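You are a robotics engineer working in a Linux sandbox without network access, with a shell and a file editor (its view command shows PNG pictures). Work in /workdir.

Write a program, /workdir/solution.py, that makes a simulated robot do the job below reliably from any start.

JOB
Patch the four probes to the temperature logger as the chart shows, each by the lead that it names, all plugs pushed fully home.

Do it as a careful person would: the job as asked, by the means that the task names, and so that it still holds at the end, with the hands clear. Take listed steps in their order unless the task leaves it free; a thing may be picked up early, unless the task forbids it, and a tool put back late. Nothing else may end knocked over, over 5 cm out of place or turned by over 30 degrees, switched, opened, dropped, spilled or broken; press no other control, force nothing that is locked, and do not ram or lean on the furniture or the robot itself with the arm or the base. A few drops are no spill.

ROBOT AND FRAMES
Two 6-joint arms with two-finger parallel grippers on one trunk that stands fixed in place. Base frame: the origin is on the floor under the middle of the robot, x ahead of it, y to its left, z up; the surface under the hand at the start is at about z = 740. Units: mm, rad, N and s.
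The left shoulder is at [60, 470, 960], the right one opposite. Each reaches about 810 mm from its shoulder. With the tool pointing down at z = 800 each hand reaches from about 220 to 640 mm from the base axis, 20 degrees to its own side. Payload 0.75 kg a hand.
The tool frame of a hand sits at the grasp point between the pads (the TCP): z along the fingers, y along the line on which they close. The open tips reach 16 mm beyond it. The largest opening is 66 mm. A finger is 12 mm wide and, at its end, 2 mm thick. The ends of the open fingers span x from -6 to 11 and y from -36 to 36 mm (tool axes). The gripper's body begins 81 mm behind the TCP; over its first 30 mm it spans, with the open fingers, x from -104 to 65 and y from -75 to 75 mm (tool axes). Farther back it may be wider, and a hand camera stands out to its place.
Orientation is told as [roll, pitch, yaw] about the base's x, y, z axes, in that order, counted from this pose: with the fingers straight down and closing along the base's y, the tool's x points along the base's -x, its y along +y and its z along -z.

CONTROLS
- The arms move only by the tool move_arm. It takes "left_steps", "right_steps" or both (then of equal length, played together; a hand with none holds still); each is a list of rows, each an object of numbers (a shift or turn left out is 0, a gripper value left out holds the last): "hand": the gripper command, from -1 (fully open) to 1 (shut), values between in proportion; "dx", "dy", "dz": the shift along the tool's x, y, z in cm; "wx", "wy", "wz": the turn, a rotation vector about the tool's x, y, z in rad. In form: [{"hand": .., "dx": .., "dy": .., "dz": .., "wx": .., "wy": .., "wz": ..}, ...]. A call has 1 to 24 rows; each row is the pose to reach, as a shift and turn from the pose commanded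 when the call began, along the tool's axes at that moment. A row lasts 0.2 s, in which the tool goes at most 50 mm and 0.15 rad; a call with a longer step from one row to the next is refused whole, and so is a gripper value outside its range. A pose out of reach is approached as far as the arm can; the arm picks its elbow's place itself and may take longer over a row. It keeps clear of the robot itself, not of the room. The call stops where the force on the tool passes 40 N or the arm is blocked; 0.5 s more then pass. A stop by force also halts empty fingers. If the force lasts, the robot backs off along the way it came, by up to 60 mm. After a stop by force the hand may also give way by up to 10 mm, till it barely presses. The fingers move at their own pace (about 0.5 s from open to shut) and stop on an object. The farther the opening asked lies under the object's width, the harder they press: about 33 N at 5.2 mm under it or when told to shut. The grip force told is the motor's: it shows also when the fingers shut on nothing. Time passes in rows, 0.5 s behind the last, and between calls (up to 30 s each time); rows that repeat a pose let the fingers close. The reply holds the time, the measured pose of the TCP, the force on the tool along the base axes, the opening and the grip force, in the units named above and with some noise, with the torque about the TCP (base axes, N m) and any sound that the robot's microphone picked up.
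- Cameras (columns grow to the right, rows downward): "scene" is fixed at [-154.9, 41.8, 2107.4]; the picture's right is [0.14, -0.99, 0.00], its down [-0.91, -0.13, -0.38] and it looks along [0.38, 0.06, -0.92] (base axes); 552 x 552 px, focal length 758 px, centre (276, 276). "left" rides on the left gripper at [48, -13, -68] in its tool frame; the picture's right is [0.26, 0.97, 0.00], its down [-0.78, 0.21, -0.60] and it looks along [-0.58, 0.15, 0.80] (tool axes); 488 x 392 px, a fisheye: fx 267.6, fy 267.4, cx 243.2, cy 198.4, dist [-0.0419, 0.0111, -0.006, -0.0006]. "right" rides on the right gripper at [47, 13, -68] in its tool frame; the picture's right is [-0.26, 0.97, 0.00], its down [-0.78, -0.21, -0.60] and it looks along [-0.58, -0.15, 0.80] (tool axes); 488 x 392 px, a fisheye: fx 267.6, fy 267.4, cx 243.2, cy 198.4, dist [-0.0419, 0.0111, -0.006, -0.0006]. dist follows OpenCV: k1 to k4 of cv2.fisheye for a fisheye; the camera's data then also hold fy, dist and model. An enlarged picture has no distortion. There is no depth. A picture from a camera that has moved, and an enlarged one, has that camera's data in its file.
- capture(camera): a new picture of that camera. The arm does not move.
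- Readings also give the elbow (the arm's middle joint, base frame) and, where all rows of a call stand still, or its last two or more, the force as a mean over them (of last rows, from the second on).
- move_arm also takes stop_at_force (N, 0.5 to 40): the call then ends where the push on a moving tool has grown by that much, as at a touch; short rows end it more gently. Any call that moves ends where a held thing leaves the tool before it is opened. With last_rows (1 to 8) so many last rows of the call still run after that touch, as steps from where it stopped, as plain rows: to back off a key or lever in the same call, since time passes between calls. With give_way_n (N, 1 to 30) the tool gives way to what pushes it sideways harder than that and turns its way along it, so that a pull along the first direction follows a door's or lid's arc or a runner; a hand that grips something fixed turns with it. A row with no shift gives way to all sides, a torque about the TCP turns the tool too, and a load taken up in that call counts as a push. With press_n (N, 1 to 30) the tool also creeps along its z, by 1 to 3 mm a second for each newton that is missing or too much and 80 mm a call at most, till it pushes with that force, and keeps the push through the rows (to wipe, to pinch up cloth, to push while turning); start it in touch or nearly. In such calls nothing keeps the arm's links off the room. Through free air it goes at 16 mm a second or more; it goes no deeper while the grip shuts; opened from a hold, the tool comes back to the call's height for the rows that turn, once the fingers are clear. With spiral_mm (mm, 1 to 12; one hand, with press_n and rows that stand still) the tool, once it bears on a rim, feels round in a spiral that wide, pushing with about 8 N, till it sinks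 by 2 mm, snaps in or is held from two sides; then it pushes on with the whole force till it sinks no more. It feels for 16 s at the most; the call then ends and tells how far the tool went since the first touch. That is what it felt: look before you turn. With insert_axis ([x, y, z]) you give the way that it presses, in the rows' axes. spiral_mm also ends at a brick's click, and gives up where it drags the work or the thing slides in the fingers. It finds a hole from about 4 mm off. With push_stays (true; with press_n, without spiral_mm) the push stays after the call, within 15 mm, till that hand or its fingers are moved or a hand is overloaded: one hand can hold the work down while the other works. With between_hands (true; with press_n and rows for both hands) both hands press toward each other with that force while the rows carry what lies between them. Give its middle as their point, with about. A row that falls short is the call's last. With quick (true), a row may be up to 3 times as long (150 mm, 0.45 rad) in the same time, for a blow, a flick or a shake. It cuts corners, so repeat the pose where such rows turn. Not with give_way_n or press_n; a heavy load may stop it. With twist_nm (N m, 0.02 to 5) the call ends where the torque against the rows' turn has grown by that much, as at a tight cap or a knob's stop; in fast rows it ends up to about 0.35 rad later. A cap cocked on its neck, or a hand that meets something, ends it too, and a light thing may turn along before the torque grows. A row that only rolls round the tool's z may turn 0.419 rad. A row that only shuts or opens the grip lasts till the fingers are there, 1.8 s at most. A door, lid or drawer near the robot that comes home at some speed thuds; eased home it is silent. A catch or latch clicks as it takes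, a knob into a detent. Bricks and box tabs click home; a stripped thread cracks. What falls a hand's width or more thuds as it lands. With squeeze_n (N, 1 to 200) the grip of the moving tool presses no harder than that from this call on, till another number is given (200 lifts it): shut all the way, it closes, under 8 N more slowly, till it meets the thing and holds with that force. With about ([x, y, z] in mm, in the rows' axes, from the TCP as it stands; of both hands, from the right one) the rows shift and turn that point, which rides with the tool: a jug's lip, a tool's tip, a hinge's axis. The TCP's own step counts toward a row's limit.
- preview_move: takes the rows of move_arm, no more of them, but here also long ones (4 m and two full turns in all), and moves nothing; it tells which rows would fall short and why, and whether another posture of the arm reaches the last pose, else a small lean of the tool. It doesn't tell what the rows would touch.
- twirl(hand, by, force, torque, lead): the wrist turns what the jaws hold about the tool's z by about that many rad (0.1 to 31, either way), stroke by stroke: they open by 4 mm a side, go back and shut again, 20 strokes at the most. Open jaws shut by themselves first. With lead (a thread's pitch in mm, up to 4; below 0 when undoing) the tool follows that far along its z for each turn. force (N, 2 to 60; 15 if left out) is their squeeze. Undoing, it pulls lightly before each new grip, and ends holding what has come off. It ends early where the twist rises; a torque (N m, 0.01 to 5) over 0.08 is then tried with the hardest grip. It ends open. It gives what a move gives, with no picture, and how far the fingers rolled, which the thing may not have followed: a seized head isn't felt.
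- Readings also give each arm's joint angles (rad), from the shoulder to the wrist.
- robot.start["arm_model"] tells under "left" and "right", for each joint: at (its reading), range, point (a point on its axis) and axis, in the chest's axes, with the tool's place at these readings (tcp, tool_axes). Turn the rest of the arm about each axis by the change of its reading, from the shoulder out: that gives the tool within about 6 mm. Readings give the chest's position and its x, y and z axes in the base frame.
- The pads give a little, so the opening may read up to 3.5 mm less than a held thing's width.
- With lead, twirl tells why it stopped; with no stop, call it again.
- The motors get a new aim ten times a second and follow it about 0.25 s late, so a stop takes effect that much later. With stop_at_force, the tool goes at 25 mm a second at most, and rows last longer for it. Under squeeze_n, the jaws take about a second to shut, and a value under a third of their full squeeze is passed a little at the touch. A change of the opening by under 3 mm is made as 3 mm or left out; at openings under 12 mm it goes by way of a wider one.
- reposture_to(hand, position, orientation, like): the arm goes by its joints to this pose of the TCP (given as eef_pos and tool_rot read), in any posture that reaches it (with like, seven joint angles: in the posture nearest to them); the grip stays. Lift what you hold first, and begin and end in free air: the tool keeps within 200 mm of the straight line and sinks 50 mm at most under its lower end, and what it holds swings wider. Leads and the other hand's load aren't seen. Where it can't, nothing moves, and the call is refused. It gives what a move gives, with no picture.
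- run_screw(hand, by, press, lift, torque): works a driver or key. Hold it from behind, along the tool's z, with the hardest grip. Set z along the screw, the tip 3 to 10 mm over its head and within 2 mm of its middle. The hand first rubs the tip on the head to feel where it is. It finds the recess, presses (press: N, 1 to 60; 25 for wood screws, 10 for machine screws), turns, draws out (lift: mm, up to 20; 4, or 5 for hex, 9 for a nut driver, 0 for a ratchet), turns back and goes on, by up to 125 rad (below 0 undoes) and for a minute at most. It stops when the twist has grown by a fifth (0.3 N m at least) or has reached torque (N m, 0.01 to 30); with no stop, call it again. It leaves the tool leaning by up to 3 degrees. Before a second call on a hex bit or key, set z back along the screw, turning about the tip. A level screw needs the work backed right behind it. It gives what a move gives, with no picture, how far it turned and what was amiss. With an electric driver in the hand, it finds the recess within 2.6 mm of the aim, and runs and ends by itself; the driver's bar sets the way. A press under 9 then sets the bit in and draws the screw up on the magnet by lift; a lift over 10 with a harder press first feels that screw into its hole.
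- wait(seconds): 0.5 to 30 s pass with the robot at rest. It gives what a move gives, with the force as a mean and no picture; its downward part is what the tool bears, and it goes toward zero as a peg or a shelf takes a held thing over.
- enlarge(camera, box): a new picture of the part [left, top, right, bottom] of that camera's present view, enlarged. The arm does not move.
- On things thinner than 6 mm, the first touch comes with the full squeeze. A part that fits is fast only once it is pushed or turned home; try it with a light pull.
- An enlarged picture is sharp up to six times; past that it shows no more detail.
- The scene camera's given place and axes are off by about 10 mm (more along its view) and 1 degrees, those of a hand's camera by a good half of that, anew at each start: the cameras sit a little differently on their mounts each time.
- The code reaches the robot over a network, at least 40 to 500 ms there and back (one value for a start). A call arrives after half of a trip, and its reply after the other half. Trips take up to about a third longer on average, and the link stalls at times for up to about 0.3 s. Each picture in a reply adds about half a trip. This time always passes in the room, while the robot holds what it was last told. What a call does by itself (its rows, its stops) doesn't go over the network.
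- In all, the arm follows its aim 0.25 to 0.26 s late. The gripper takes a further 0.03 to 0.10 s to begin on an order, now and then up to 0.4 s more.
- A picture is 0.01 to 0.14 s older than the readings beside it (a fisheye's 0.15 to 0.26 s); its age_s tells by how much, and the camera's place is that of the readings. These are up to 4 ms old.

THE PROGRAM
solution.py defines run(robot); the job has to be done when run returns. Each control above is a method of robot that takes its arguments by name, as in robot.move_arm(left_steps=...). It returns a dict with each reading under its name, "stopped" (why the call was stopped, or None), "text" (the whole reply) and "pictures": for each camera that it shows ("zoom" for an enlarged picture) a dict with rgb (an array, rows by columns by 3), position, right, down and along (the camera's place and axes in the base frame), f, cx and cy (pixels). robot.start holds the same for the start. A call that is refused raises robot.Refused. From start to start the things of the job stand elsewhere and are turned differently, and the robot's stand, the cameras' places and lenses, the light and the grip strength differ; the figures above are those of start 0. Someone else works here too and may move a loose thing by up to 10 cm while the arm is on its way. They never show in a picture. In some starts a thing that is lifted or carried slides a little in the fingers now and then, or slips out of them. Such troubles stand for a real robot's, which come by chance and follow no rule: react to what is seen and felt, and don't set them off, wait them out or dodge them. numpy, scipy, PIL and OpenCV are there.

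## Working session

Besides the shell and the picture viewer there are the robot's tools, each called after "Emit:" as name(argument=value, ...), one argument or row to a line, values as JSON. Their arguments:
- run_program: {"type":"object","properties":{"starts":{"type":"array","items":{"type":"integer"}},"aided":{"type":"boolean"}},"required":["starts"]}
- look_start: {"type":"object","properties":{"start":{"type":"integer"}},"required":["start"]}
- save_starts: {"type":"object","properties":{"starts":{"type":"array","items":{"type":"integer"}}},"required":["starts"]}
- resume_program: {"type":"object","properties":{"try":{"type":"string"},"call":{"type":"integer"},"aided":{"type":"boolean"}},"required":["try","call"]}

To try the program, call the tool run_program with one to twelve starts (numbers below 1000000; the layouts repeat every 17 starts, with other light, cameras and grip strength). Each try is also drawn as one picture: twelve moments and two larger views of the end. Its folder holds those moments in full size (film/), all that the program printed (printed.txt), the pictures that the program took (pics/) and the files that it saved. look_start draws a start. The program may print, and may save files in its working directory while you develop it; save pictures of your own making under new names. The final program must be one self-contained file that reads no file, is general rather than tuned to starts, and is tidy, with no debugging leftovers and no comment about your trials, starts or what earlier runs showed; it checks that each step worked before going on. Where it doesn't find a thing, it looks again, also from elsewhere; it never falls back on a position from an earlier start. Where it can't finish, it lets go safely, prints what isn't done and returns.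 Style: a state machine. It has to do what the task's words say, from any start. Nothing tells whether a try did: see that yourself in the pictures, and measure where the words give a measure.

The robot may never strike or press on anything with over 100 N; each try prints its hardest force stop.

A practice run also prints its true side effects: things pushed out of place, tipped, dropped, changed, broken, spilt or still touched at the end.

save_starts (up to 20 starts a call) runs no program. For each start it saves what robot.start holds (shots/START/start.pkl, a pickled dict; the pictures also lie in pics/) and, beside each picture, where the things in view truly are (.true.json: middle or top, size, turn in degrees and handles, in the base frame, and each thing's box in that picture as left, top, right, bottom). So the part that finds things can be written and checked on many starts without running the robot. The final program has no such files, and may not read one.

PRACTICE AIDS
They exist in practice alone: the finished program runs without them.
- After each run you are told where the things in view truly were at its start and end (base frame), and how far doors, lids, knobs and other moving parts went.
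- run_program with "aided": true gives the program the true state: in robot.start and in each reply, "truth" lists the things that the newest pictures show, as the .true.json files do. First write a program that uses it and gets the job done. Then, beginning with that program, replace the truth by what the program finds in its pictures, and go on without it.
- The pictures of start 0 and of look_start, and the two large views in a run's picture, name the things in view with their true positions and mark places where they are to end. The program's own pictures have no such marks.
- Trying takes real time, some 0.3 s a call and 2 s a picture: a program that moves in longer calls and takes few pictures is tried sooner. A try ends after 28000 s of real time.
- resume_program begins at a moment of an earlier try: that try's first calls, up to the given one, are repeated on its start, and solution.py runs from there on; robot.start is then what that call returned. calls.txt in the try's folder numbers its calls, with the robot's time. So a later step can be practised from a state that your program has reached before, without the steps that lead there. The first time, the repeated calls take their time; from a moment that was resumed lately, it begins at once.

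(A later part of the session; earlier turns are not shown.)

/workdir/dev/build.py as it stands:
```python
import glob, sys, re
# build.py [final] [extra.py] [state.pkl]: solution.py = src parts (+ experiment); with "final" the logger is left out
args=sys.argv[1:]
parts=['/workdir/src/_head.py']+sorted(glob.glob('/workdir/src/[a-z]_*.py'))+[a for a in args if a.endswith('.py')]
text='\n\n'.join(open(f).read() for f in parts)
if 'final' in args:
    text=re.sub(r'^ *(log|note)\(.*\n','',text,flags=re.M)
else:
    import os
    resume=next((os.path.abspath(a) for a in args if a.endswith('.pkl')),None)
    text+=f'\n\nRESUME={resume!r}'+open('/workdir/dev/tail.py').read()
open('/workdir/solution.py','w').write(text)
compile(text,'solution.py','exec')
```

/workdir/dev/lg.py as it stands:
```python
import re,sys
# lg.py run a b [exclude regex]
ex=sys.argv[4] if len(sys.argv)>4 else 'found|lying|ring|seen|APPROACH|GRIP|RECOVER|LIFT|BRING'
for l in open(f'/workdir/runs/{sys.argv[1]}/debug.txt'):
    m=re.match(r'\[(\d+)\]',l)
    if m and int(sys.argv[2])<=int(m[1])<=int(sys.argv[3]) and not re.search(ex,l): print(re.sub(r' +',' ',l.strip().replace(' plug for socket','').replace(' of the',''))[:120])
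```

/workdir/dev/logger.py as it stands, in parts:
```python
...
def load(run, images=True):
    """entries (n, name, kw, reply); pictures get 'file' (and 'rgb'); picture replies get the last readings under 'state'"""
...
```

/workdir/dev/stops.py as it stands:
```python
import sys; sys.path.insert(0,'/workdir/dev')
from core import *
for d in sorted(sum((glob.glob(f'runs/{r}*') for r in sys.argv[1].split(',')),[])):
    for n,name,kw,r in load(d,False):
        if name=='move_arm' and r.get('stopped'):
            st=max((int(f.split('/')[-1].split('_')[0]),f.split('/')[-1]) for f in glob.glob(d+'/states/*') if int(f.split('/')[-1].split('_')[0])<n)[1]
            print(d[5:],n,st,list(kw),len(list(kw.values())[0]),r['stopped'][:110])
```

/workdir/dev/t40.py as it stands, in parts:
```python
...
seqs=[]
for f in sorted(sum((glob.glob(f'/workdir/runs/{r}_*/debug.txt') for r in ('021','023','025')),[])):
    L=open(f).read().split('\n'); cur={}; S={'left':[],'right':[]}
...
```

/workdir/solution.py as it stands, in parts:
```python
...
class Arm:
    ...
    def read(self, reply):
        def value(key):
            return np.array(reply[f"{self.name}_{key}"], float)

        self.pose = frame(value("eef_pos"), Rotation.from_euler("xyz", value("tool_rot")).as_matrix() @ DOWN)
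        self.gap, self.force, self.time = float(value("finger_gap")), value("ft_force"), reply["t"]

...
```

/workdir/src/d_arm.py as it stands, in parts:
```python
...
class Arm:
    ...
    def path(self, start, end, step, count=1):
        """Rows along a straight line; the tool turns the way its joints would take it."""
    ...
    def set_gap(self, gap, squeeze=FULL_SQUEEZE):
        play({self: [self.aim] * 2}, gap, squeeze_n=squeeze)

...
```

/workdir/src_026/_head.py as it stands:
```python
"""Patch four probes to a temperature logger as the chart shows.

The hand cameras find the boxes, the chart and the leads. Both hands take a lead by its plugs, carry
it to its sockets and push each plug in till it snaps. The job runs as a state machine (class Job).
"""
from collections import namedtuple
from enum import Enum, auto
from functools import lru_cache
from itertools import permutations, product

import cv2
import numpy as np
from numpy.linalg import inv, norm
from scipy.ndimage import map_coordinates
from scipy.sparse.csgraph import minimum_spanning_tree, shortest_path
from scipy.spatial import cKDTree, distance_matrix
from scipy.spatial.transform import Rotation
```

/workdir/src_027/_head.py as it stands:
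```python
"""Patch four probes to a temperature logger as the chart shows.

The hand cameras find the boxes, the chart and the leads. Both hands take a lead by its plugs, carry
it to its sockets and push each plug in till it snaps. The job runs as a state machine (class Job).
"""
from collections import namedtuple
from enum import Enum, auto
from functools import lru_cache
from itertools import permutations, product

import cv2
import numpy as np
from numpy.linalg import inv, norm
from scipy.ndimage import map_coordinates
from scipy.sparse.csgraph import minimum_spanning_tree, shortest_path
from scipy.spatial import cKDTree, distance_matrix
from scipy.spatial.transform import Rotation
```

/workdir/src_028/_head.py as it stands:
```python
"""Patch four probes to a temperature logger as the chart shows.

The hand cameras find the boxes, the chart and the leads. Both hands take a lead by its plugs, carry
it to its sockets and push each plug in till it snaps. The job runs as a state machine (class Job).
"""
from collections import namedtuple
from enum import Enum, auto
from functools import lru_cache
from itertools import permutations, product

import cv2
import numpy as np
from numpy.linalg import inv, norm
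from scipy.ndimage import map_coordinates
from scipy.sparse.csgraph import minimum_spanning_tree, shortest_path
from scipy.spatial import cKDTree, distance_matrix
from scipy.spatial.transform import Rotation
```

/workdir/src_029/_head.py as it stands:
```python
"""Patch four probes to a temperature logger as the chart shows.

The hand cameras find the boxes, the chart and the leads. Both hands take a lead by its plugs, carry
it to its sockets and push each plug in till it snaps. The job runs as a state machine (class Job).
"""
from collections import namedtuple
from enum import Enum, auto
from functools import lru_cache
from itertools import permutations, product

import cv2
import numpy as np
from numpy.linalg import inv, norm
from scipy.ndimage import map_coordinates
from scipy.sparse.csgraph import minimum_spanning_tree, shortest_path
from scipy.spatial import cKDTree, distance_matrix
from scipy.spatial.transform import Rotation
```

Emit:
run_program(
  starts=[2025,2027,2028,2029,2030,2031,2034,2039,2040,2041,2042,2048],
)

```text
start 2025: the program ran to its end; ended at 560 s after 447 calls; force stops 0; side effects: none; picture: runs/039_start2025/film.png
truly, at the start (base frame, mm): yellow lead middle [377.0, 152.0, 745.0]; yellow plug middle [406.0, 416.0, 747.0], turned -162.0 degrees; yellow plug middle [370.0, -110.0, 750.0], turned -15.0 degrees; red lead middle [260.0, -16.0, 743.0]; red plug middle [227.0, 252.0, 747.0], turned -152.0 degrees; red plug middle [293.0, -283.0, 747.0], turned -127.0 degrees; blue lead middle [395.0, -35.0, 743.0]; blue plug middle [458.0, 226.0, 747.0], turned -81.0 degrees; blue plug middle [331.0, -296.0, 747.0], turned -65.0 degrees; green lead middle [375.0, 152.0, 744.0]; green plug middle [331.0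, 419.0, 747.0], turned 74.0 degrees; green plug middle [419.0, -114.0, 747.0], turned -121.0 degrees
truly, at the end (base frame, mm): yellow lead middle [371.0, 105.0, 762.0]; yellow plug middle [467.0, 308.0, 785.0], turned -100.0 degrees; yellow plug middle [468.0, -93.0, 785.0], turned -40.0 degrees; red lead middle [343.0, 102.0, 761.0]; red plug middle [468.0, 253.0, 785.0], turned 91.0 degrees; red plug middle [467.0, 19.0, 785.0], turned -61.0 degrees; blue lead middle [369.0, 38.0, 757.0]; blue plug middle [468.0, 197.0, 785.0], turned 56.0 degrees; blue plug middle [467.0, -149.0, 786.0], turned -10.0 degrees; green lead middle [358.0, 71.0, 761.0]; green plug middle [468.0, 141.0, 785.0], turned -142.0 degrees; green plug middle [468.0, -37.0, 786.0], turned -12.0 degrees
chart: probe 1 - yellow - CH 3, probe 2 - red - CH 1, probe 3 - blue - CH 4, probe 4 - green - CH 2
align: the blue plug for socket 4 of the logger does not line up with its socket
all eight plugs are home

start 2027: the program ran to its end; ended at 499 s after 419 calls; force stops 0; side effects: none; picture: runs/039_start2027/film.png
truly, at the start (base frame, mm): yellow lead middle [451.0, 21.0, 743.0]; yellow plug middle [448.0, 291.0, 747.0], turned -30.0 degrees; yellow plug middle [454.0, -249.0, 747.0], turned -36.0 degrees; red lead middle [305.0, -62.0, 743.0]; red plug middle [328.0, 206.0, 747.0], turned -164.0 degrees; red plug middle [281.0, -331.0, 747.0], turned -139.0 degrees; blue lead middle [411.0, 88.0, 743.0]; blue plug middle [404.0, 358.0, 747.0], turned -25.0 degrees; blue plug middle [417.0, -182.0, 747.0], turned -115.0 degrees; green lead middle [288.0, 27.0, 743.0]; green plug middle [297.0, 297.0, 747.0], turned -110.0 degrees; green plug middle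 [278.0, -242.0, 747.0], turned -78.0 degrees
truly, at the end (base frame, mm): yellow lead middle [378.0, 54.0, 760.0]; yellow plug middle [468.0, 258.0, 785.0], turned -70.0 degrees; yellow plug middle [467.0, -143.0, 786.0], turned 16.0 degrees; red lead middle [338.0, 98.0, 760.0]; red plug middle [468.0, 203.0, 785.0], turned -123.0 degrees; red plug middle [468.0, -31.0, 786.0], turned 9.0 degrees; blue lead middle [357.0, -32.0, 759.0]; blue plug middle [468.0, 147.0, 785.0], turned 148.0 degrees; blue plug middle [467.0, -199.0, 786.0], turned 0.0 degrees; green lead middle [336.0, 27.0, 760.0]; green plug middle [468.0, 91.0, 785.0], turned 169.0 degrees; green plug middle [467.0, -87.0, 786.0], turned 1.0 degrees
chart: probe 1 - yellow - CH 3, probe 2 - red - CH 1, probe 3 - blue - CH 4, probe 4 - green - CH 2
all eight plugs are home

start 2028: the program ran to its end; ended at 642 s after 485 calls; force stops 1, the hardest at 40 N; side effects: none; picture: runs/039_start2028/film.png
truly, at the start (base frame, mm): yellow lead middle [411.0, 170.0, 743.0]; yellow plug middle [342.0, 432.0, 747.0], turned -44.0 degrees; yellow plug middle [468.0, -92.0, 747.0], turned -30.0 degrees; red lead middle [268.0, 173.0, 743.0]; red plug middle [252.0, 442.0, 747.0], turned -156.0 degrees; red plug middle [285.0, -97.0, 747.0], turned -130.0 degrees; blue lead middle [410.0, 115.0, 744.0]; blue plug middle [418.0, 380.0, 747.0], turned -110.0 degrees; blue plug middle [388.0, -151.0, 747.0], turned 174.0 degrees; green lead middle [386.0, 55.0, 744.0]; green plug middle [353.0, 322.0, 747.0], turned 14.0 degrees; green plug middle [418.0, -211.0, 747.0], turned -106.0 degrees; patch chart middle [720.0, 179.0, 903.0], turned -85.0 degrees
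truly, at the end (base frame, mm): yellow lead middle [374.0, 109.0, 761.0]; yellow plug middle [467.0, 308.0, 785.0], turned -88.0 degrees; yellow plug middle [467.0, -92.0, 785.0], turned -92.0 degrees; red lead middle [348.0, 97.0, 762.0]; red plug middle [468.0, 253.0, 785.0], turned 50.0 degrees; red plug middle [467.0, 19.0, 785.0], turned -77.0 degrees; blue lead middle [367.0, 45.0, 759.0]; blue plug middle [468.0, 197.0, 785.0], turned -131.0 degrees; blue plug middle [467.0, -149.0, 786.0], turned -16.0 degrees; green lead middle [397.0, 71.0, 759.0]; green plug middle [468.0, 141.0, 785.0], turned 56.0 degrees; green plug middle [468.0, -37.0, 785.0], turned -41.0 degrees
chart: probe 1 - yellow - CH 3, probe 2 - red - CH 1, probe 3 - blue - CH 4, probe 4 - green - CH 2
grip: the yellow plug for socket 3 of the logger had to be drawn away from the box first
grip: the fingers did not close on the green plug for socket 4 of the probe box alone
align: the green plug for socket 2 of the logger does not line up with its socket
align: the yellow plug for socket 1 of the probe box does not line up with its socket
all eight plugs are home

start 2029: the program ran to its end; ended at 573 s after 447 calls; force stops 0; side effects: none; picture: runs/039_start2029/film.png
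truly, at the start (base frame, mm): yellow lead middle [512.0, 185.0, 743.0]; yellow plug middle [527.0, 455.0, 747.0], turned -33.0 degrees; yellow plug middle [498.0, -84.0, 747.0], turned -40.0 degrees; red lead middle [361.0, 181.0, 743.0]; red plug middle [413.0, 446.0, 747.0], turned 180.0 degrees; red plug middle [309.0, -84.0, 747.0], turned -14.0 degrees; blue lead middle [374.0, 78.0, 743.0]; blue plug middle [371.0, 347.0, 747.0], turned -90.0 degrees; blue plug middle [377.0, -192.0, 747.0], turned 28.0 degrees; green lead middle [270.0, 25.0, 743.0]; green plug middle [272.0, 295.0, 747.0], turned -109.0 degrees; green plug middle [267.0, -245.0, 747.0], turned -77.0 degrees
truly, at the end (base frame, mm): yellow lead middle [428.0, 155.0, 760.0]; yellow plug middle [518.0, 359.0, 785.0], turned -160.0 degrees; yellow plug middle [518.0, -43.0, 786.0], turned -32.0 degrees; red lead middle [388.0, 197.0, 762.0]; red plug middle [517.0, 303.0, 785.0], turned -139.0 degrees; red plug middle [517.0, 69.0, 786.0], turned -37.0 degrees; blue lead middle [407.0, 69.0, 759.0]; blue plug middle [518.0, 247.0, 785.0], turned -110.0 degrees; blue plug middle [518.0, -99.0, 786.0], turned -26.0 degrees; green lead middle [382.0, 113.0, 760.0]; green plug middle [518.0, 191.0, 785.0], turned -107.0 degrees; green plug middle [518.0, 13.0, 785.0], turned -88.0 degrees
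chart: probe 1 - yellow - CH 3, probe 2 - red - CH 1, probe 3 - blue - CH 4, probe 4 - green - CH 2
grip: the blue cord lies over the yellow plug for socket 3 of the logger
all eight plugs are home

start 2030: the program ran to its end; ended at 505 s after 458 calls; force stops 0; side effects: none; picture: runs/039_start2030/film.png
truly, at the start (base frame, mm): yellow lead middle [350.0, 39.0, 744.0]; yellow plug middle [358.0, 308.0, 747.0], turned 45.0 degrees; yellow plug middle [347.0, -229.0, 747.0], turned -92.0 degrees; red lead middle [345.0, -55.0, 744.0]; red plug middle [396.0, 205.0, 747.0], turned 75.0 degrees; red plug middle [327.0, -322.0, 747.0], turned -68.0 degrees; blue lead middle [501.0, 30.0, 743.0]; blue plug middle [500.0, 300.0, 747.0], turned -26.0 degrees; blue plug middle [502.0, -240.0, 747.0], turned -116.0 degrees; green lead middle [412.0, -16.0, 743.0]; green plug middle [429.0, 254.0, 747.0], turned -129.0 degrees; green plug middle [394.0, -285.0, 747.0], turned -116.0 degrees
truly, at the end (base frame, mm): yellow lead middle [420.0, 107.0, 768.0]; yellow plug middle [517.0, 308.0, 785.0], turned 172.0 degrees; yellow plug middle [517.0, -93.0, 786.0], turned -7.0 degrees; red lead middle [405.0, 98.0, 763.0]; red plug middle [517.0, 253.0, 785.0], turned -64.0 degrees; red plug middle [518.0, 19.0, 785.0], turned -86.0 degrees; blue lead middle [407.0, 19.0, 757.0]; blue plug middle [517.0, 197.0, 785.0], turned 53.0 degrees; blue plug middle [518.0, -148.0, 785.0], turned 6.0 degrees; green lead middle [387.0, 45.0, 757.0]; green plug middle [518.0, 141.0, 785.0], turned 67.0 degrees; green plug middle [518.0, -37.0, 785.0], turned -16.0 degrees
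chart: probe 1 - yellow - CH 3, probe 2 - red - CH 1, probe 3 - blue - CH 4, probe 4 - green - CH 2
push: the blue plug for socket 3 of the probe box did not go home
align: the yellow plug for socket 1 of the probe box does not line up with its socket
all eight plugs are home

start 2031: the program ran to its end; ended at 545 s after 467 calls; force stops 0; side effects: none; picture: runs/039_start2031/film.png
truly, at the start (base frame, mm): yellow lead middle [394.0, 99.0, 744.0]; yellow plug middle [399.0, 367.0, 747.0], turned -165.0 degrees; yellow plug middle [396.0, -168.0, 749.0], turned 6.0 degrees; red lead middle [225.0, -38.0, 743.0]; red plug middle [227.0, 232.0, 747.0], turned -160.0 degrees; red plug middle [222.0, -308.0, 747.0], turned -134.0 degrees; blue lead middle [383.0, -24.0, 744.0]; blue plug middle [367.0, 246.0, 747.0], turned 11.0 degrees; blue plug middle [403.0, -293.0, 747.0], turned -89.0 degrees; green lead middle [300.0, -58.0, 743.0]; green plug middle [275.0, 211.0, 747.0], turned -103.0 degrees; green plug middle [325.0, -326.0, 747.0], turned -71.0 degrees
truly, at the end (base frame, mm): yellow lead middle [327.0, 54.0, 760.0]; yellow plug middle [418.0, 259.0, 785.0], turned 176.0 degrees; yellow plug middle [417.0, -143.0, 786.0], turned 14.0 degrees; red lead middle [295.0, 51.0, 761.0]; red plug middle [418.0, 203.0, 785.0], turned 8.0 degrees; red plug middle [418.0, -31.0, 785.0], turned 25.0 degrees; blue lead middle [317.0, -18.0, 758.0]; blue plug middle [418.0, 147.0, 785.0], turned -91.0 degrees; blue plug middle [417.0, -199.0, 786.0], turned 31.0 degrees; green lead middle [282.0, 13.0, 758.0]; green plug middle [418.0, 91.0, 785.0], turned -63.0 degrees; green plug middle [417.0, -87.0, 785.0], turned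 43.0 degrees
chart: probe 1 - yellow - CH 3, probe 2 - red - CH 1, probe 3 - blue - CH 4, probe 4 - green - CH 2
grip: the fingers did not close on the yellow plug for socket 3 of the logger alone
all eight plugs are home

start 2034: the program ran to its end; ended at 543 s after 453 calls; force stops 0; side effects: none; picture: runs/039_start2034/film.png
truly, at the start (base frame, mm): yellow lead middle [400.0, 233.0, 743.0]; yellow plug middle [404.0, 502.0, 747.0], turned -7.0 degrees; yellow plug middle [395.0, -37.0, 747.0], turned 18.0 degrees; red lead middle [211.0, 91.0, 743.0]; red plug middle [212.0, 360.0, 747.0], turned -160.0 degrees; red plug middle [209.0, -179.0, 747.0], turned -134.0 degrees; blue lead middle [305.0, -50.0, 744.0]; blue plug middle [383.0, 209.0, 749.0], turned -24.0 degrees; blue plug middle [251.0, -314.0, 747.0], turned 153.0 degrees; green lead middle [351.0, 147.0, 743.0]; green plug middle [381.0, 414.0, 747.0], turned 6.0 degrees; green plug middle [326.0, -121.0, 747.0], turned -119.0 degrees; patch chart middle [674.0, 124.0, 903.0], turned -85.0 degrees
truly, at the end (base frame, mm): yellow lead middle [328.0, 106.0, 759.0]; yellow plug middle [417.0, 309.0, 785.0], turned -136.0 degrees; yellow plug middle [417.0, -92.0, 785.0], turned -29.0 degrees; red lead middle [287.0, 149.0, 762.0]; red plug middle [417.0, 253.0, 785.0], turned 133.0 degrees; red plug middle [417.0, 19.0, 786.0], turned -12.0 degrees; blue lead middle [307.0, 19.0, 760.0]; blue plug middle [418.0, 197.0, 785.0], turned -129.0 degrees; blue plug middle [417.0, -149.0, 786.0], turned 0.0 degrees; green lead middle [283.0, 68.0, 760.0]; green plug middle [418.0, 141.0, 785.0], turned 106.0 degrees; green plug middle [417.0, -37.0, 786.0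], turned -10.0 degrees
chart: probe 1 - yellow - CH 3, probe 2 - red - CH 1, probe 3 - blue - CH 4, probe 4 - green - CH 2
align: the red plug for socket 1 of the logger does not line up with its socket
all eight plugs are home

start 2039: the program ran to its end; ended at 628 s after 459 calls; force stops 0; side effects: none; picture: runs/039_start2039/film.png
truly, at the start (base frame, mm): yellow lead middle [460.0, 111.0, 743.0]; yellow plug middle [460.0, 377.0, 747.0], turned -59.0 degrees; yellow plug middle [471.0, -153.0, 747.0], turned -81.0 degrees; red lead middle [300.0, 51.0, 743.0]; red plug middle [232.0, 308.0, 747.0], turned -97.0 degrees; red plug middle [361.0, -207.0, 747.0], turned -91.0 degrees; blue lead middle [455.0, -31.0, 744.0]; blue plug middle [439.0, 235.0, 747.0], turned -57.0 degrees; blue plug middle [460.0, -298.0, 747.0], turned 112.0 degrees; green lead middle [286.0, 91.0, 744.0]; green plug middle [287.0, 362.0, 747.0], turned -59.0 degrees; green plug middle [289.0, -178.0, 747.0], turned -122.0 degrees; patch chart middle [743.0, 188.0, 903.0], turned -81.0 degrees
truly, at the end (base frame, mm): yellow lead middle [375.0, 106.0, 763.0]; yellow plug middle [467.0, 309.0, 785.0], turned 161.0 degrees; yellow plug middle [468.0, -93.0, 785.0], turned -20.0 degrees; red lead middle [337.0, 148.0, 762.0]; red plug middle [468.0, 253.0, 785.0], turned 125.0 degrees; red plug middle [467.0, 19.0, 786.0], turned -63.0 degrees; blue lead middle [357.0, 19.0, 758.0]; blue plug middle [468.0, 197.0, 785.0], turned -130.0 degrees; blue plug middle [468.0, -149.0, 785.0], turned 10.0 degrees; green lead middle [333.0, 68.0, 760.0]; green plug middle [467.0, 141.0, 785.0], turned 136.0 degrees; green plug middle [467.0, -37.0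, 785.0], turned 23.0 degrees
chart: probe 1 - yellow - CH 3, probe 2 - red - CH 1, probe 3 - blue - CH 4, probe 4 - green - CH 2
grip: the yellow plug for socket 3 of the logger had to be drawn away from the box first
align: the yellow plug for socket 3 of the logger does not line up with its socket
all eight plugs are home

start 2040: the program ran to its end; ended at 656 s after 481 calls; force stops 0; side effects: none; picture: runs/039_start2040/film.png
truly, at the start (base frame, mm): yellow lead middle [466.0, 97.0, 744.0]; yellow plug middle [449.0, 367.0, 747.0], turned -80.0 degrees; yellow plug middle [476.0, -172.0, 747.0], turned 49.0 degrees; red lead middle [267.0, 88.0, 743.0]; red plug middle [263.0, 357.0, 747.0], turned -158.0 degrees; red plug middle [272.0, -182.0, 747.0], turned -133.0 degrees; blue lead middle [453.0, 17.0, 743.0]; blue plug middle [475.0, 284.0, 747.0], turned -24.0 degrees; blue plug middle [432.0, -250.0, 747.0], turned -84.0 degrees; green lead middle [358.0, 237.0, 743.0]; green plug middle [396.0, 504.0, 747.0], turned -116.0 degrees; green plug middle [321.0, -30.0, 747.0], turned -84.0 degrees; patch chart middle [730.0, 271.0, 903.0], turned -83.0 degrees
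truly, at the end (base frame, mm): yellow lead middle [374.0, 155.0, 760.0]; yellow plug middle [468.0, 359.0, 785.0], turned -95.0 degrees; yellow plug middle [467.0, -43.0, 786.0], turned -15.0 degrees; red lead middle [344.0, 156.0, 761.0]; red plug middle [468.0, 303.0, 785.0], turned 55.0 degrees; red plug middle [467.0, 69.0, 785.0], turned -87.0 degrees; blue lead middle [369.0, 83.0, 756.0]; blue plug middle [468.0, 247.0, 784.0], turned 4.0 degrees; blue plug middle [467.0, -99.0, 786.0], turned -38.0 degrees; green lead middle [333.0, 118.0, 759.0]; green plug middle [468.0, 191.0, 785.0], turned 50.0 degrees; green plug middle [467.0, 13.0, 786.0], turned -76.0 degrees
chart: probe 1 - yellow - CH 3, probe 2 - red - CH 1, probe 3 - blue - CH 4, probe 4 - green - CH 2
grip: the blue plug for socket 3 of the probe box had to be drawn away from the box first
all eight plugs are home

start 2041: the program ran to its end; ended at 494 s after 408 calls; force stops 0; side effects: none; picture: runs/039_start2041/film.png
truly, at the start (base frame, mm): yellow lead middle [360.0, 15.0, 743.0]; yellow plug middle [412.0, 276.0, 747.0], turned -71.0 degrees; yellow plug middle [311.0, -246.0, 747.0], turned -82.0 degrees; red lead middle [251.0, -71.0, 743.0]; red plug middle [275.0, 197.0, 747.0], turned -165.0 degrees; red plug middle [226.0, -340.0, 747.0], turned -139.0 degrees; blue lead middle [344.0, 40.0, 744.0]; blue plug middle [320.0, 308.0, 747.0], turned -19.0 degrees; blue plug middle [384.0, -223.0, 747.0], turned 10.0 degrees; green lead middle [335.0, 180.0, 744.0]; green plug middle [292.0, 446.0, 747.0], turned 87.0 degrees; green plug middle [385.0, -86.0, 747.0], turned -119.0 degrees; patch chart middle [697.0, 23.0, 903.0], turned -83.0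 degrees
truly, at the end (base frame, mm): yellow lead middle [328.0, 48.0, 761.0]; yellow plug middle [417.0, 258.0, 785.0], turned -143.0 degrees; yellow plug middle [417.0, -143.0, 786.0], turned 3.0 degrees; red lead middle [287.0, 98.0, 761.0]; red plug middle [417.0, 203.0, 786.0], turned -174.0 degrees; red plug middle [417.0, -31.0, 786.0], turned 8.0 degrees; blue lead middle [315.0, -21.0, 759.0]; blue plug middle [417.0, 147.0, 785.0], turned -166.0 degrees; blue plug middle [417.0, -199.0, 786.0], turned 24.0 degrees; green lead middle [305.0, 25.0, 759.0]; green plug middle [417.0, 91.0, 786.0], turned -158.0 degrees; green plug middle [417.0, -87.0, 786.0], turned 9.0 degrees
chart: probe 1 - yellow - CH 3, probe 2 - red - CH 1, probe 3 - blue - CH 4, probe 4 - green - CH 2
grip: the yellow plug for socket 1 of the probe box had to be drawn away from the box first
all eight plugs are home

start 2042: the program ran to its end; ended at 518 s after 464 calls; force stops 0; side effects: none; picture: runs/039_start2042/film.png
truly, at the start (base frame, mm): yellow lead middle [377.0, 152.0, 745.0]; yellow plug middle [405.0, 416.0, 747.0], turned -162.0 degrees; yellow plug middle [370.0, -110.0, 750.0], turned -15.0 degrees; red lead middle [260.0, -16.0, 743.0]; red plug middle [227.0, 252.0, 747.0], turned -152.0 degrees; red plug middle [293.0, -283.0, 747.0], turned -127.0 degrees; blue lead middle [395.0, -35.0, 743.0]; blue plug middle [458.0, 226.0, 747.0], turned -81.0 degrees; blue plug middle [331.0, -296.0, 747.0], turned -65.0 degrees; green lead middle [375.0, 153.0, 744.0]; green plug middle [331.0, 419.0, 747.0], turned 74.0 degrees; green plug middle [419.0, -114.0, 747.0], turned -121.0 degrees
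truly, at the end (base frame, mm): yellow lead middle [375.0, 105.0, 760.0]; yellow plug middle [467.0, 308.0, 785.0], turned -150.0 degrees; yellow plug middle [467.0, -93.0, 786.0], turned 5.0 degrees; red lead middle [346.0, 98.0, 761.0]; red plug middle [467.0, 253.0, 785.0], turned 121.0 degrees; red plug middle [467.0, 19.0, 786.0], turned -58.0 degrees; blue lead middle [366.0, 29.0, 758.0]; blue plug middle [467.0, 197.0, 785.0], turned 14.0 degrees; blue plug middle [467.0, -149.0, 786.0], turned -11.0 degrees; green lead middle [356.0, 39.0, 760.0]; green plug middle [468.0, 141.0, 785.0], turned 177.0 degrees; green plug middle [467.0, -37.0, 786.0], turned 13.0 degrees
chart: probe 1 - yellow - CH 3, probe 2 - red - CH 1, probe 3 - blue - CH 4, probe 4 - green - CH 2
align: the blue plug for socket 4 of the logger does not line up with its socket
align: the green plug for socket 2 of the logger does not line up with its socket
all eight plugs are home

start 2048: the program ran to its end; ended at 511 s after 454 calls; force stops 1, the hardest at 40 N; side effects: none; picture: runs/039_start2048/film.png
truly, at the start (base frame, mm): yellow lead middle [394.0, 99.0, 744.0]; yellow plug middle [399.0, 367.0, 747.0], turned -165.0 degrees; yellow plug middle [396.0, -168.0, 749.0], turned 6.0 degrees; red lead middle [225.0, -38.0, 743.0]; red plug middle [227.0, 232.0, 747.0], turned -160.0 degrees; red plug middle [222.0, -308.0, 747.0], turned -134.0 degrees; blue lead middle [383.0, -24.0, 744.0]; blue plug middle [367.0, 246.0, 747.0], turned 11.0 degrees; blue plug middle [403.0, -293.0, 747.0], turned -89.0 degrees; green lead middle [300.0, -58.0, 743.0]; green plug middle [275.0, 211.0, 747.0], turned -103.0 degrees; green plug middle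 [325.0, -326.0, 747.0], turned -71.0 degrees
truly, at the end (base frame, mm): yellow lead middle [327.0, 53.0, 759.0]; yellow plug middle [418.0, 259.0, 785.0], turned -123.0 degrees; yellow plug middle [417.0, -143.0, 786.0], turned -9.0 degrees; red lead middle [291.0, 59.0, 760.0]; red plug middle [418.0, 203.0, 785.0], turned -131.0 degrees; red plug middle [418.0, -31.0, 785.0], turned 61.0 degrees; blue lead middle [320.0, -7.0, 758.0]; blue plug middle [418.0, 147.0, 785.0], turned -137.0 degrees; blue plug middle [418.0, -199.0, 786.0], turned 18.0 degrees; green lead middle [283.0, 18.0, 759.0]; green plug middle [418.0, 91.0, 785.0], turned -47.0 degrees; green plug middle [417.0, -87.0, 785.0], turned 26.0 degrees
chart: probe 1 - yellow - CH 3, probe 2 - red - CH 1, probe 3 - blue - CH 4, probe 4 - green - CH 2
grip: the fingers did not close on the yellow plug for socket 3 of the logger alone
grip: the fingers did not close on the yellow plug for socket 3 of the logger alone
grip: the yellow plug for socket 3 of the logger had to be drawn away from the box first
all eight plugs are home
```

```bash
cd /workdir && python3 dev/stops.py 039 | cut -c1-140; grep -B3 "slid" runs/039*/debug.txt | grep -B3 -E "slid [0-9]\." | sed 's/runs\///; s/\/debug.txt//' | sed -E 's/ +/ /g' | grep -v "pre\|^--\|off" | cut -c1-110; python3 - <<'E'
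import sys; sys.path.insert(0,'/workdir/dev')
from core import *
for d in sorted(glob.glob('runs/039*')):
    out=[]
    for n,name,kw,r in load(d,False):
        if name=='move_arm' and 'squeeze_n' in kw:
            k=[k for k in kw if k.endswith('steps')][0]; a=k[:-6]
            if kw[k][0].get('hand')==1: out.append(f"{kw['squeeze_n']}:{r[a+'_grasp_force']:.0f}/{r[a+'_finger_gap']:.0f}"+('!' if r['stopped'] else ''))
    print(d[-4:],' '.join(out).replace('200:',''))
E
```

```text
039_start2028 182 176_grip.pkl ['left_steps', 'squeeze_n'] 2 stopped in row 1 (left hand): the force on the tool passed its limit at 40 N (t
039_start2048 303 295_grip.pkl ['left_steps', 'squeeze_n'] 2 stopped in row 1 (left hand): the force on the tool passed its limit at 40 N (t
039_start2028-[62] at [-0.4 -1.6 -0.9] [-2.6 -2.1 3.4]
039_start2028-[63] gap 5.8
039_start2028:[64] slid 5.0 [ 4.9 6.7 -5.4] [-60.9 -6.4 -1.8]
039_start2039-[59] at [ 1.4 -2.4 -4.9] [-16.6 -12.6 11.3]
039_start2039-[60] gap 6.2
039_start2039:[61] slid 3.4 [ 4.9 7.4 -4.7] [-78.8 -4.5 2.1]
039_start2040-[61] at [ 2.8 -2.5 -4.8] [-10.5 4. 16.3]
039_start2040-[62] gap 3.1
039_start2040:[63] slid 3.1 [ 5.4 -3.2 -0.6] [-73.2 7.1 1.2]
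039_start2041-[228] at [ 1.9 -3.5 -6.6] [-19.9 9.7 23.4]
039_start2041-[229] gap 3.4
039_start2041:[230] slid 3.2 [ 5.3 -4.1 -3.9] [-60.4 6.4 -2.1]
039_start2048-[104] at [ 0.1 1.1 -1. ] [-4.5 -3. 4.8]
039_start2048-[105] gap 3.4
039_start2048:[106] slid 3.2 [ 3.9 5.5 -4.9] [-81.5 -3.1 5.6]
2025 32/15 33/13 33/13 33/13 33/13 33/13 32/13 33/13 33/13 33/13 32/13
2027 33/13 33/13 33/13 33/13 32/13 33/13 33/13 32/13 33/13 33/13
2028 10:9/6 30/13 29/13 29/13 28/6! 28/13 29/13 29/13 29/13 29/13 29/13 29/13
2029 30/13 30/13 30/15 30/14 30/13 30/13 30/13 30/13 30/13 30/13 30/13 30/13
2030 34/13 33/14 33/13 33/13 33/13 33/13 33/13 33/13 33/13 32/13
2031 32/18 33/13 33/13 33/13 33/13 33/16 33/13 34/13 33/13 33/13 33/13 33/13
2034 33/13 33/13 33/13 33/13 33/13 33/13 33/13 33/16 33/15 33/13 33/13
2039 10:11/6 33/13 33/13 33/13 33/13 33/13 33/13 33/13 34/13 33/13 33/13
2040 10:10/3 23/13 23/13 23/13 23/13 23/13 23/13 23/13 23/16 23/13 23/13 23/13 23/13
2041 33/13 33/13 33/13 33/13 10:12/3 33/13 33/13 32/13 33/13
2042 33/15 33/13 33/13 33/13 33/13 33/13 34/13 33/13 33/13 33/13 33/13
2048 26/0 24/0 10:10/3 33/13 33/13 33/13 33/13 33/15 33/13! 33/13 33/13 33/13
```

```bash
cd /workdir && python3 dev/lg.py 039_start2028 171 186 'found|lying|seen|ranks'; echo; python3 dev/lg.py 039_start2048 290 310 'found|lying|seen|ranks'; grep -h "\] at " runs/039*/debug.txt runs/029*/debug.txt runs/028*/debug.txt | sed -E 's/.*\] \[ *//; s/\]//' | awk '{f=sqrt($1*$1+$2*$2+$3*$3); b=int(f/5)*5; h[b]++} END{for(k in h) print k, h[k]}' | sort -n
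```

```text
[172] APPROACH None
[175] drift [ 6. 16.5 -6.6]
[175] grip [-2.5 0. -0.2] [ -0. 0. -22.9] 25.0 3.98 125.26
[176] GRIP the green 4 probe box
[180] off [ -2.8 -1.3 -15.4]
[181] at [-0.7 -0.2 -0.5] [ 0.8 -1. 3. ]
[182] gap 5.8
[182] SETBACK the fingers did not close on the green 4 probe box alone
[182] RECOVER the green 4 probe box
[185] LIFT None
[185] room 85
[185] BRING None
[185] SURVEY None

[291] APPROACH None
[294] drift [-3.8 -0.6 -7. ]
[294] grip [-6.6 -0.5 -1.1] [-14.3 -17.2 -15.5] 29.54 5.76 75.19
[295] GRIP the yellow 1 probe box
[299] off [ 1. 0.5 -21.5]
[300] pre [-0.4 0.3 -5. ] [-14.2 2.1 16.3]
[302] at [-0.3 -1. -3.5] [-18.2 0.9 27.5]
[303] gap 12.9
[305] held [-7.1 0.4 15.6] [-6.1 3.4 12.2] -0.02 12.9
[305] APPROACH the yellow 1 probe box
[308] drift [-5.7 -9.5 -4.9]
[308] grip [-2.5 0. 0.9] [ 14.3 5.7 -22.9] 28.17 7.86 74.15
[309] GRIP the yellow 3 logger
0 38
5 141
10 159
15 51
20 13
25 3
30 4
```

```bash
cd /workdir && python3 dev/build.py final && cp solution.py dev/final_040.py && cp -r src src_040 && diff dev/final_030.py solution.py; echo ---; awk 'length>120' solution.py; grep -n "[^.]log(\|note(\|open(\|pickle\|truth\|import " solution.py; python3 - <<'E'
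import ast,re,collections
s=open('solution.py').read(); t=ast.parse(s)
words=collections.Counter(re.findall(r'[A-Za-z_]\w*',s))
defs=[n.name for n in ast.walk(t) if isinstance(n,(ast.FunctionDef,ast.ClassDef))]
defs+=[x.id for n in t.body if isinstance(n,ast.Assign) for tg in n.targets for x in ast.walk(tg) if isinstance(x,ast.Name)]
print('used once:',[d for d in defs if words[d]<2 and words[d.upper()]<2])
for f in ast.walk(t):
    if isinstance(f,ast.FunctionDef):
        st={x.id for x in ast.walk(f) if isinstance(x,ast.Name) and isinstance(x.ctx,ast.Store)}; ld={x.id for x in ast.walk(f) if isinstance(x,ast.Name) and isinstance(x.ctx,ast.Load)}
        if st-ld-{'_'}: print(f.name,st-ld-{'_'})
E
sed -n 1,18p solution.py
```

```text
465a466
> FULL_SQUEEZE, LIGHT_SQUEEZE = 200, 10                           # N; a boot or cord shoots out of a hard grip
478c479
< def play(plans, gap=None):
---
> def play(plans, gap=None, **options):
483c484,485
<         reply = arms[0].robot.move_arm(**{f"{arm.name}_steps": arm.rows(parts[arm], gap) for arm in arms})
---
>         steps = {f"{arm.name}_steps": arm.rows(parts[arm], gap) for arm in arms}
>         reply = arms[0].robot.move_arm(**steps, **options)
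658,659c660,661
<     def set_gap(self, gap):
<         play({self: [self.aim] * 2}, gap)
---
>     def set_gap(self, gap, squeeze=FULL_SQUEEZE):
>         play({self: [self.aim] * 2}, gap, squeeze_n=squeeze)
1729c1731
<         arm.set_gap(0)
---
>         arm.set_gap(0, LIGHT_SQUEEZE if grip.by_boot else FULL_SQUEEZE)
1753c1755,1756
<         slides = (frame(place + share * out + 3 * Z) @ turn(share * less * lean * Y) @ frame(-place) @ arm.aim
---
>         start, off_table = arm.pose, backed(arm.aim, 10)
>         slides = (frame(place + share * out + 3 * Z) @ turn(share * less * lean * Y) @ frame(-place) @ off_table
1755,1756c1758
<         start = arm.pose
<         arm.go(first_easy(arm, slides, otherwise=arm.aim), step=10)
---
>         arm.go(off_table, first_easy(arm, slides, otherwise=off_table), step=10)
1965c1967
<         arm.set_gap(0)
---
>         arm.set_gap(0, LIGHT_SQUEEZE)
1979,1980c1981,1983
<         arm.set_gap(max(arm.gap, 27))
<         arm.go(first_easy(arm, (backed(arm.aim, 40), raised(arm.aim, 30)), otherwise=arm.aim), step=15)
---
>         gap = max(arm.gap, 27)
>         arm.set_gap(gap)
>         arm.go(first_easy(arm, (backed(arm.aim, 40), raised(arm.aim, 30)), otherwise=arm.aim), gap=gap, step=15)
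---
6:from collections import namedtuple
7:from enum import Enum, auto
8:from functools import lru_cache
9:from itertools import permutations, product
11:import cv2
12:import numpy as np
13:from numpy.linalg import inv, norm
14:from scipy.ndimage import map_coordinates
15:from scipy.sparse.csgraph import minimum_spanning_tree, shortest_path
16:from scipy.spatial import cKDTree, distance_matrix
17:from scipy.spatial.transform import Rotation
used once: ['__str__']
"""Patch four probes to a temperature logger as the chart shows.

The hand cameras find the boxes, the chart and the leads. Both hands take a lead by its plugs, carry
it to its sockets and push each plug in till it snaps. The job runs as a state machine (class Job).
"""
from collections import namedtuple
from enum import Enum, auto
from functools import lru_cache
from itertools import permutations, product

import cv2
import numpy as np
from numpy.linalg import inv, norm
from scipy.ndimage import map_coordinates
from scipy.sparse.csgraph import minimum_spanning_tree, shortest_path
from scipy.spatial import cKDTree, distance_matrix
from scipy.spatial.transform import Rotation
```

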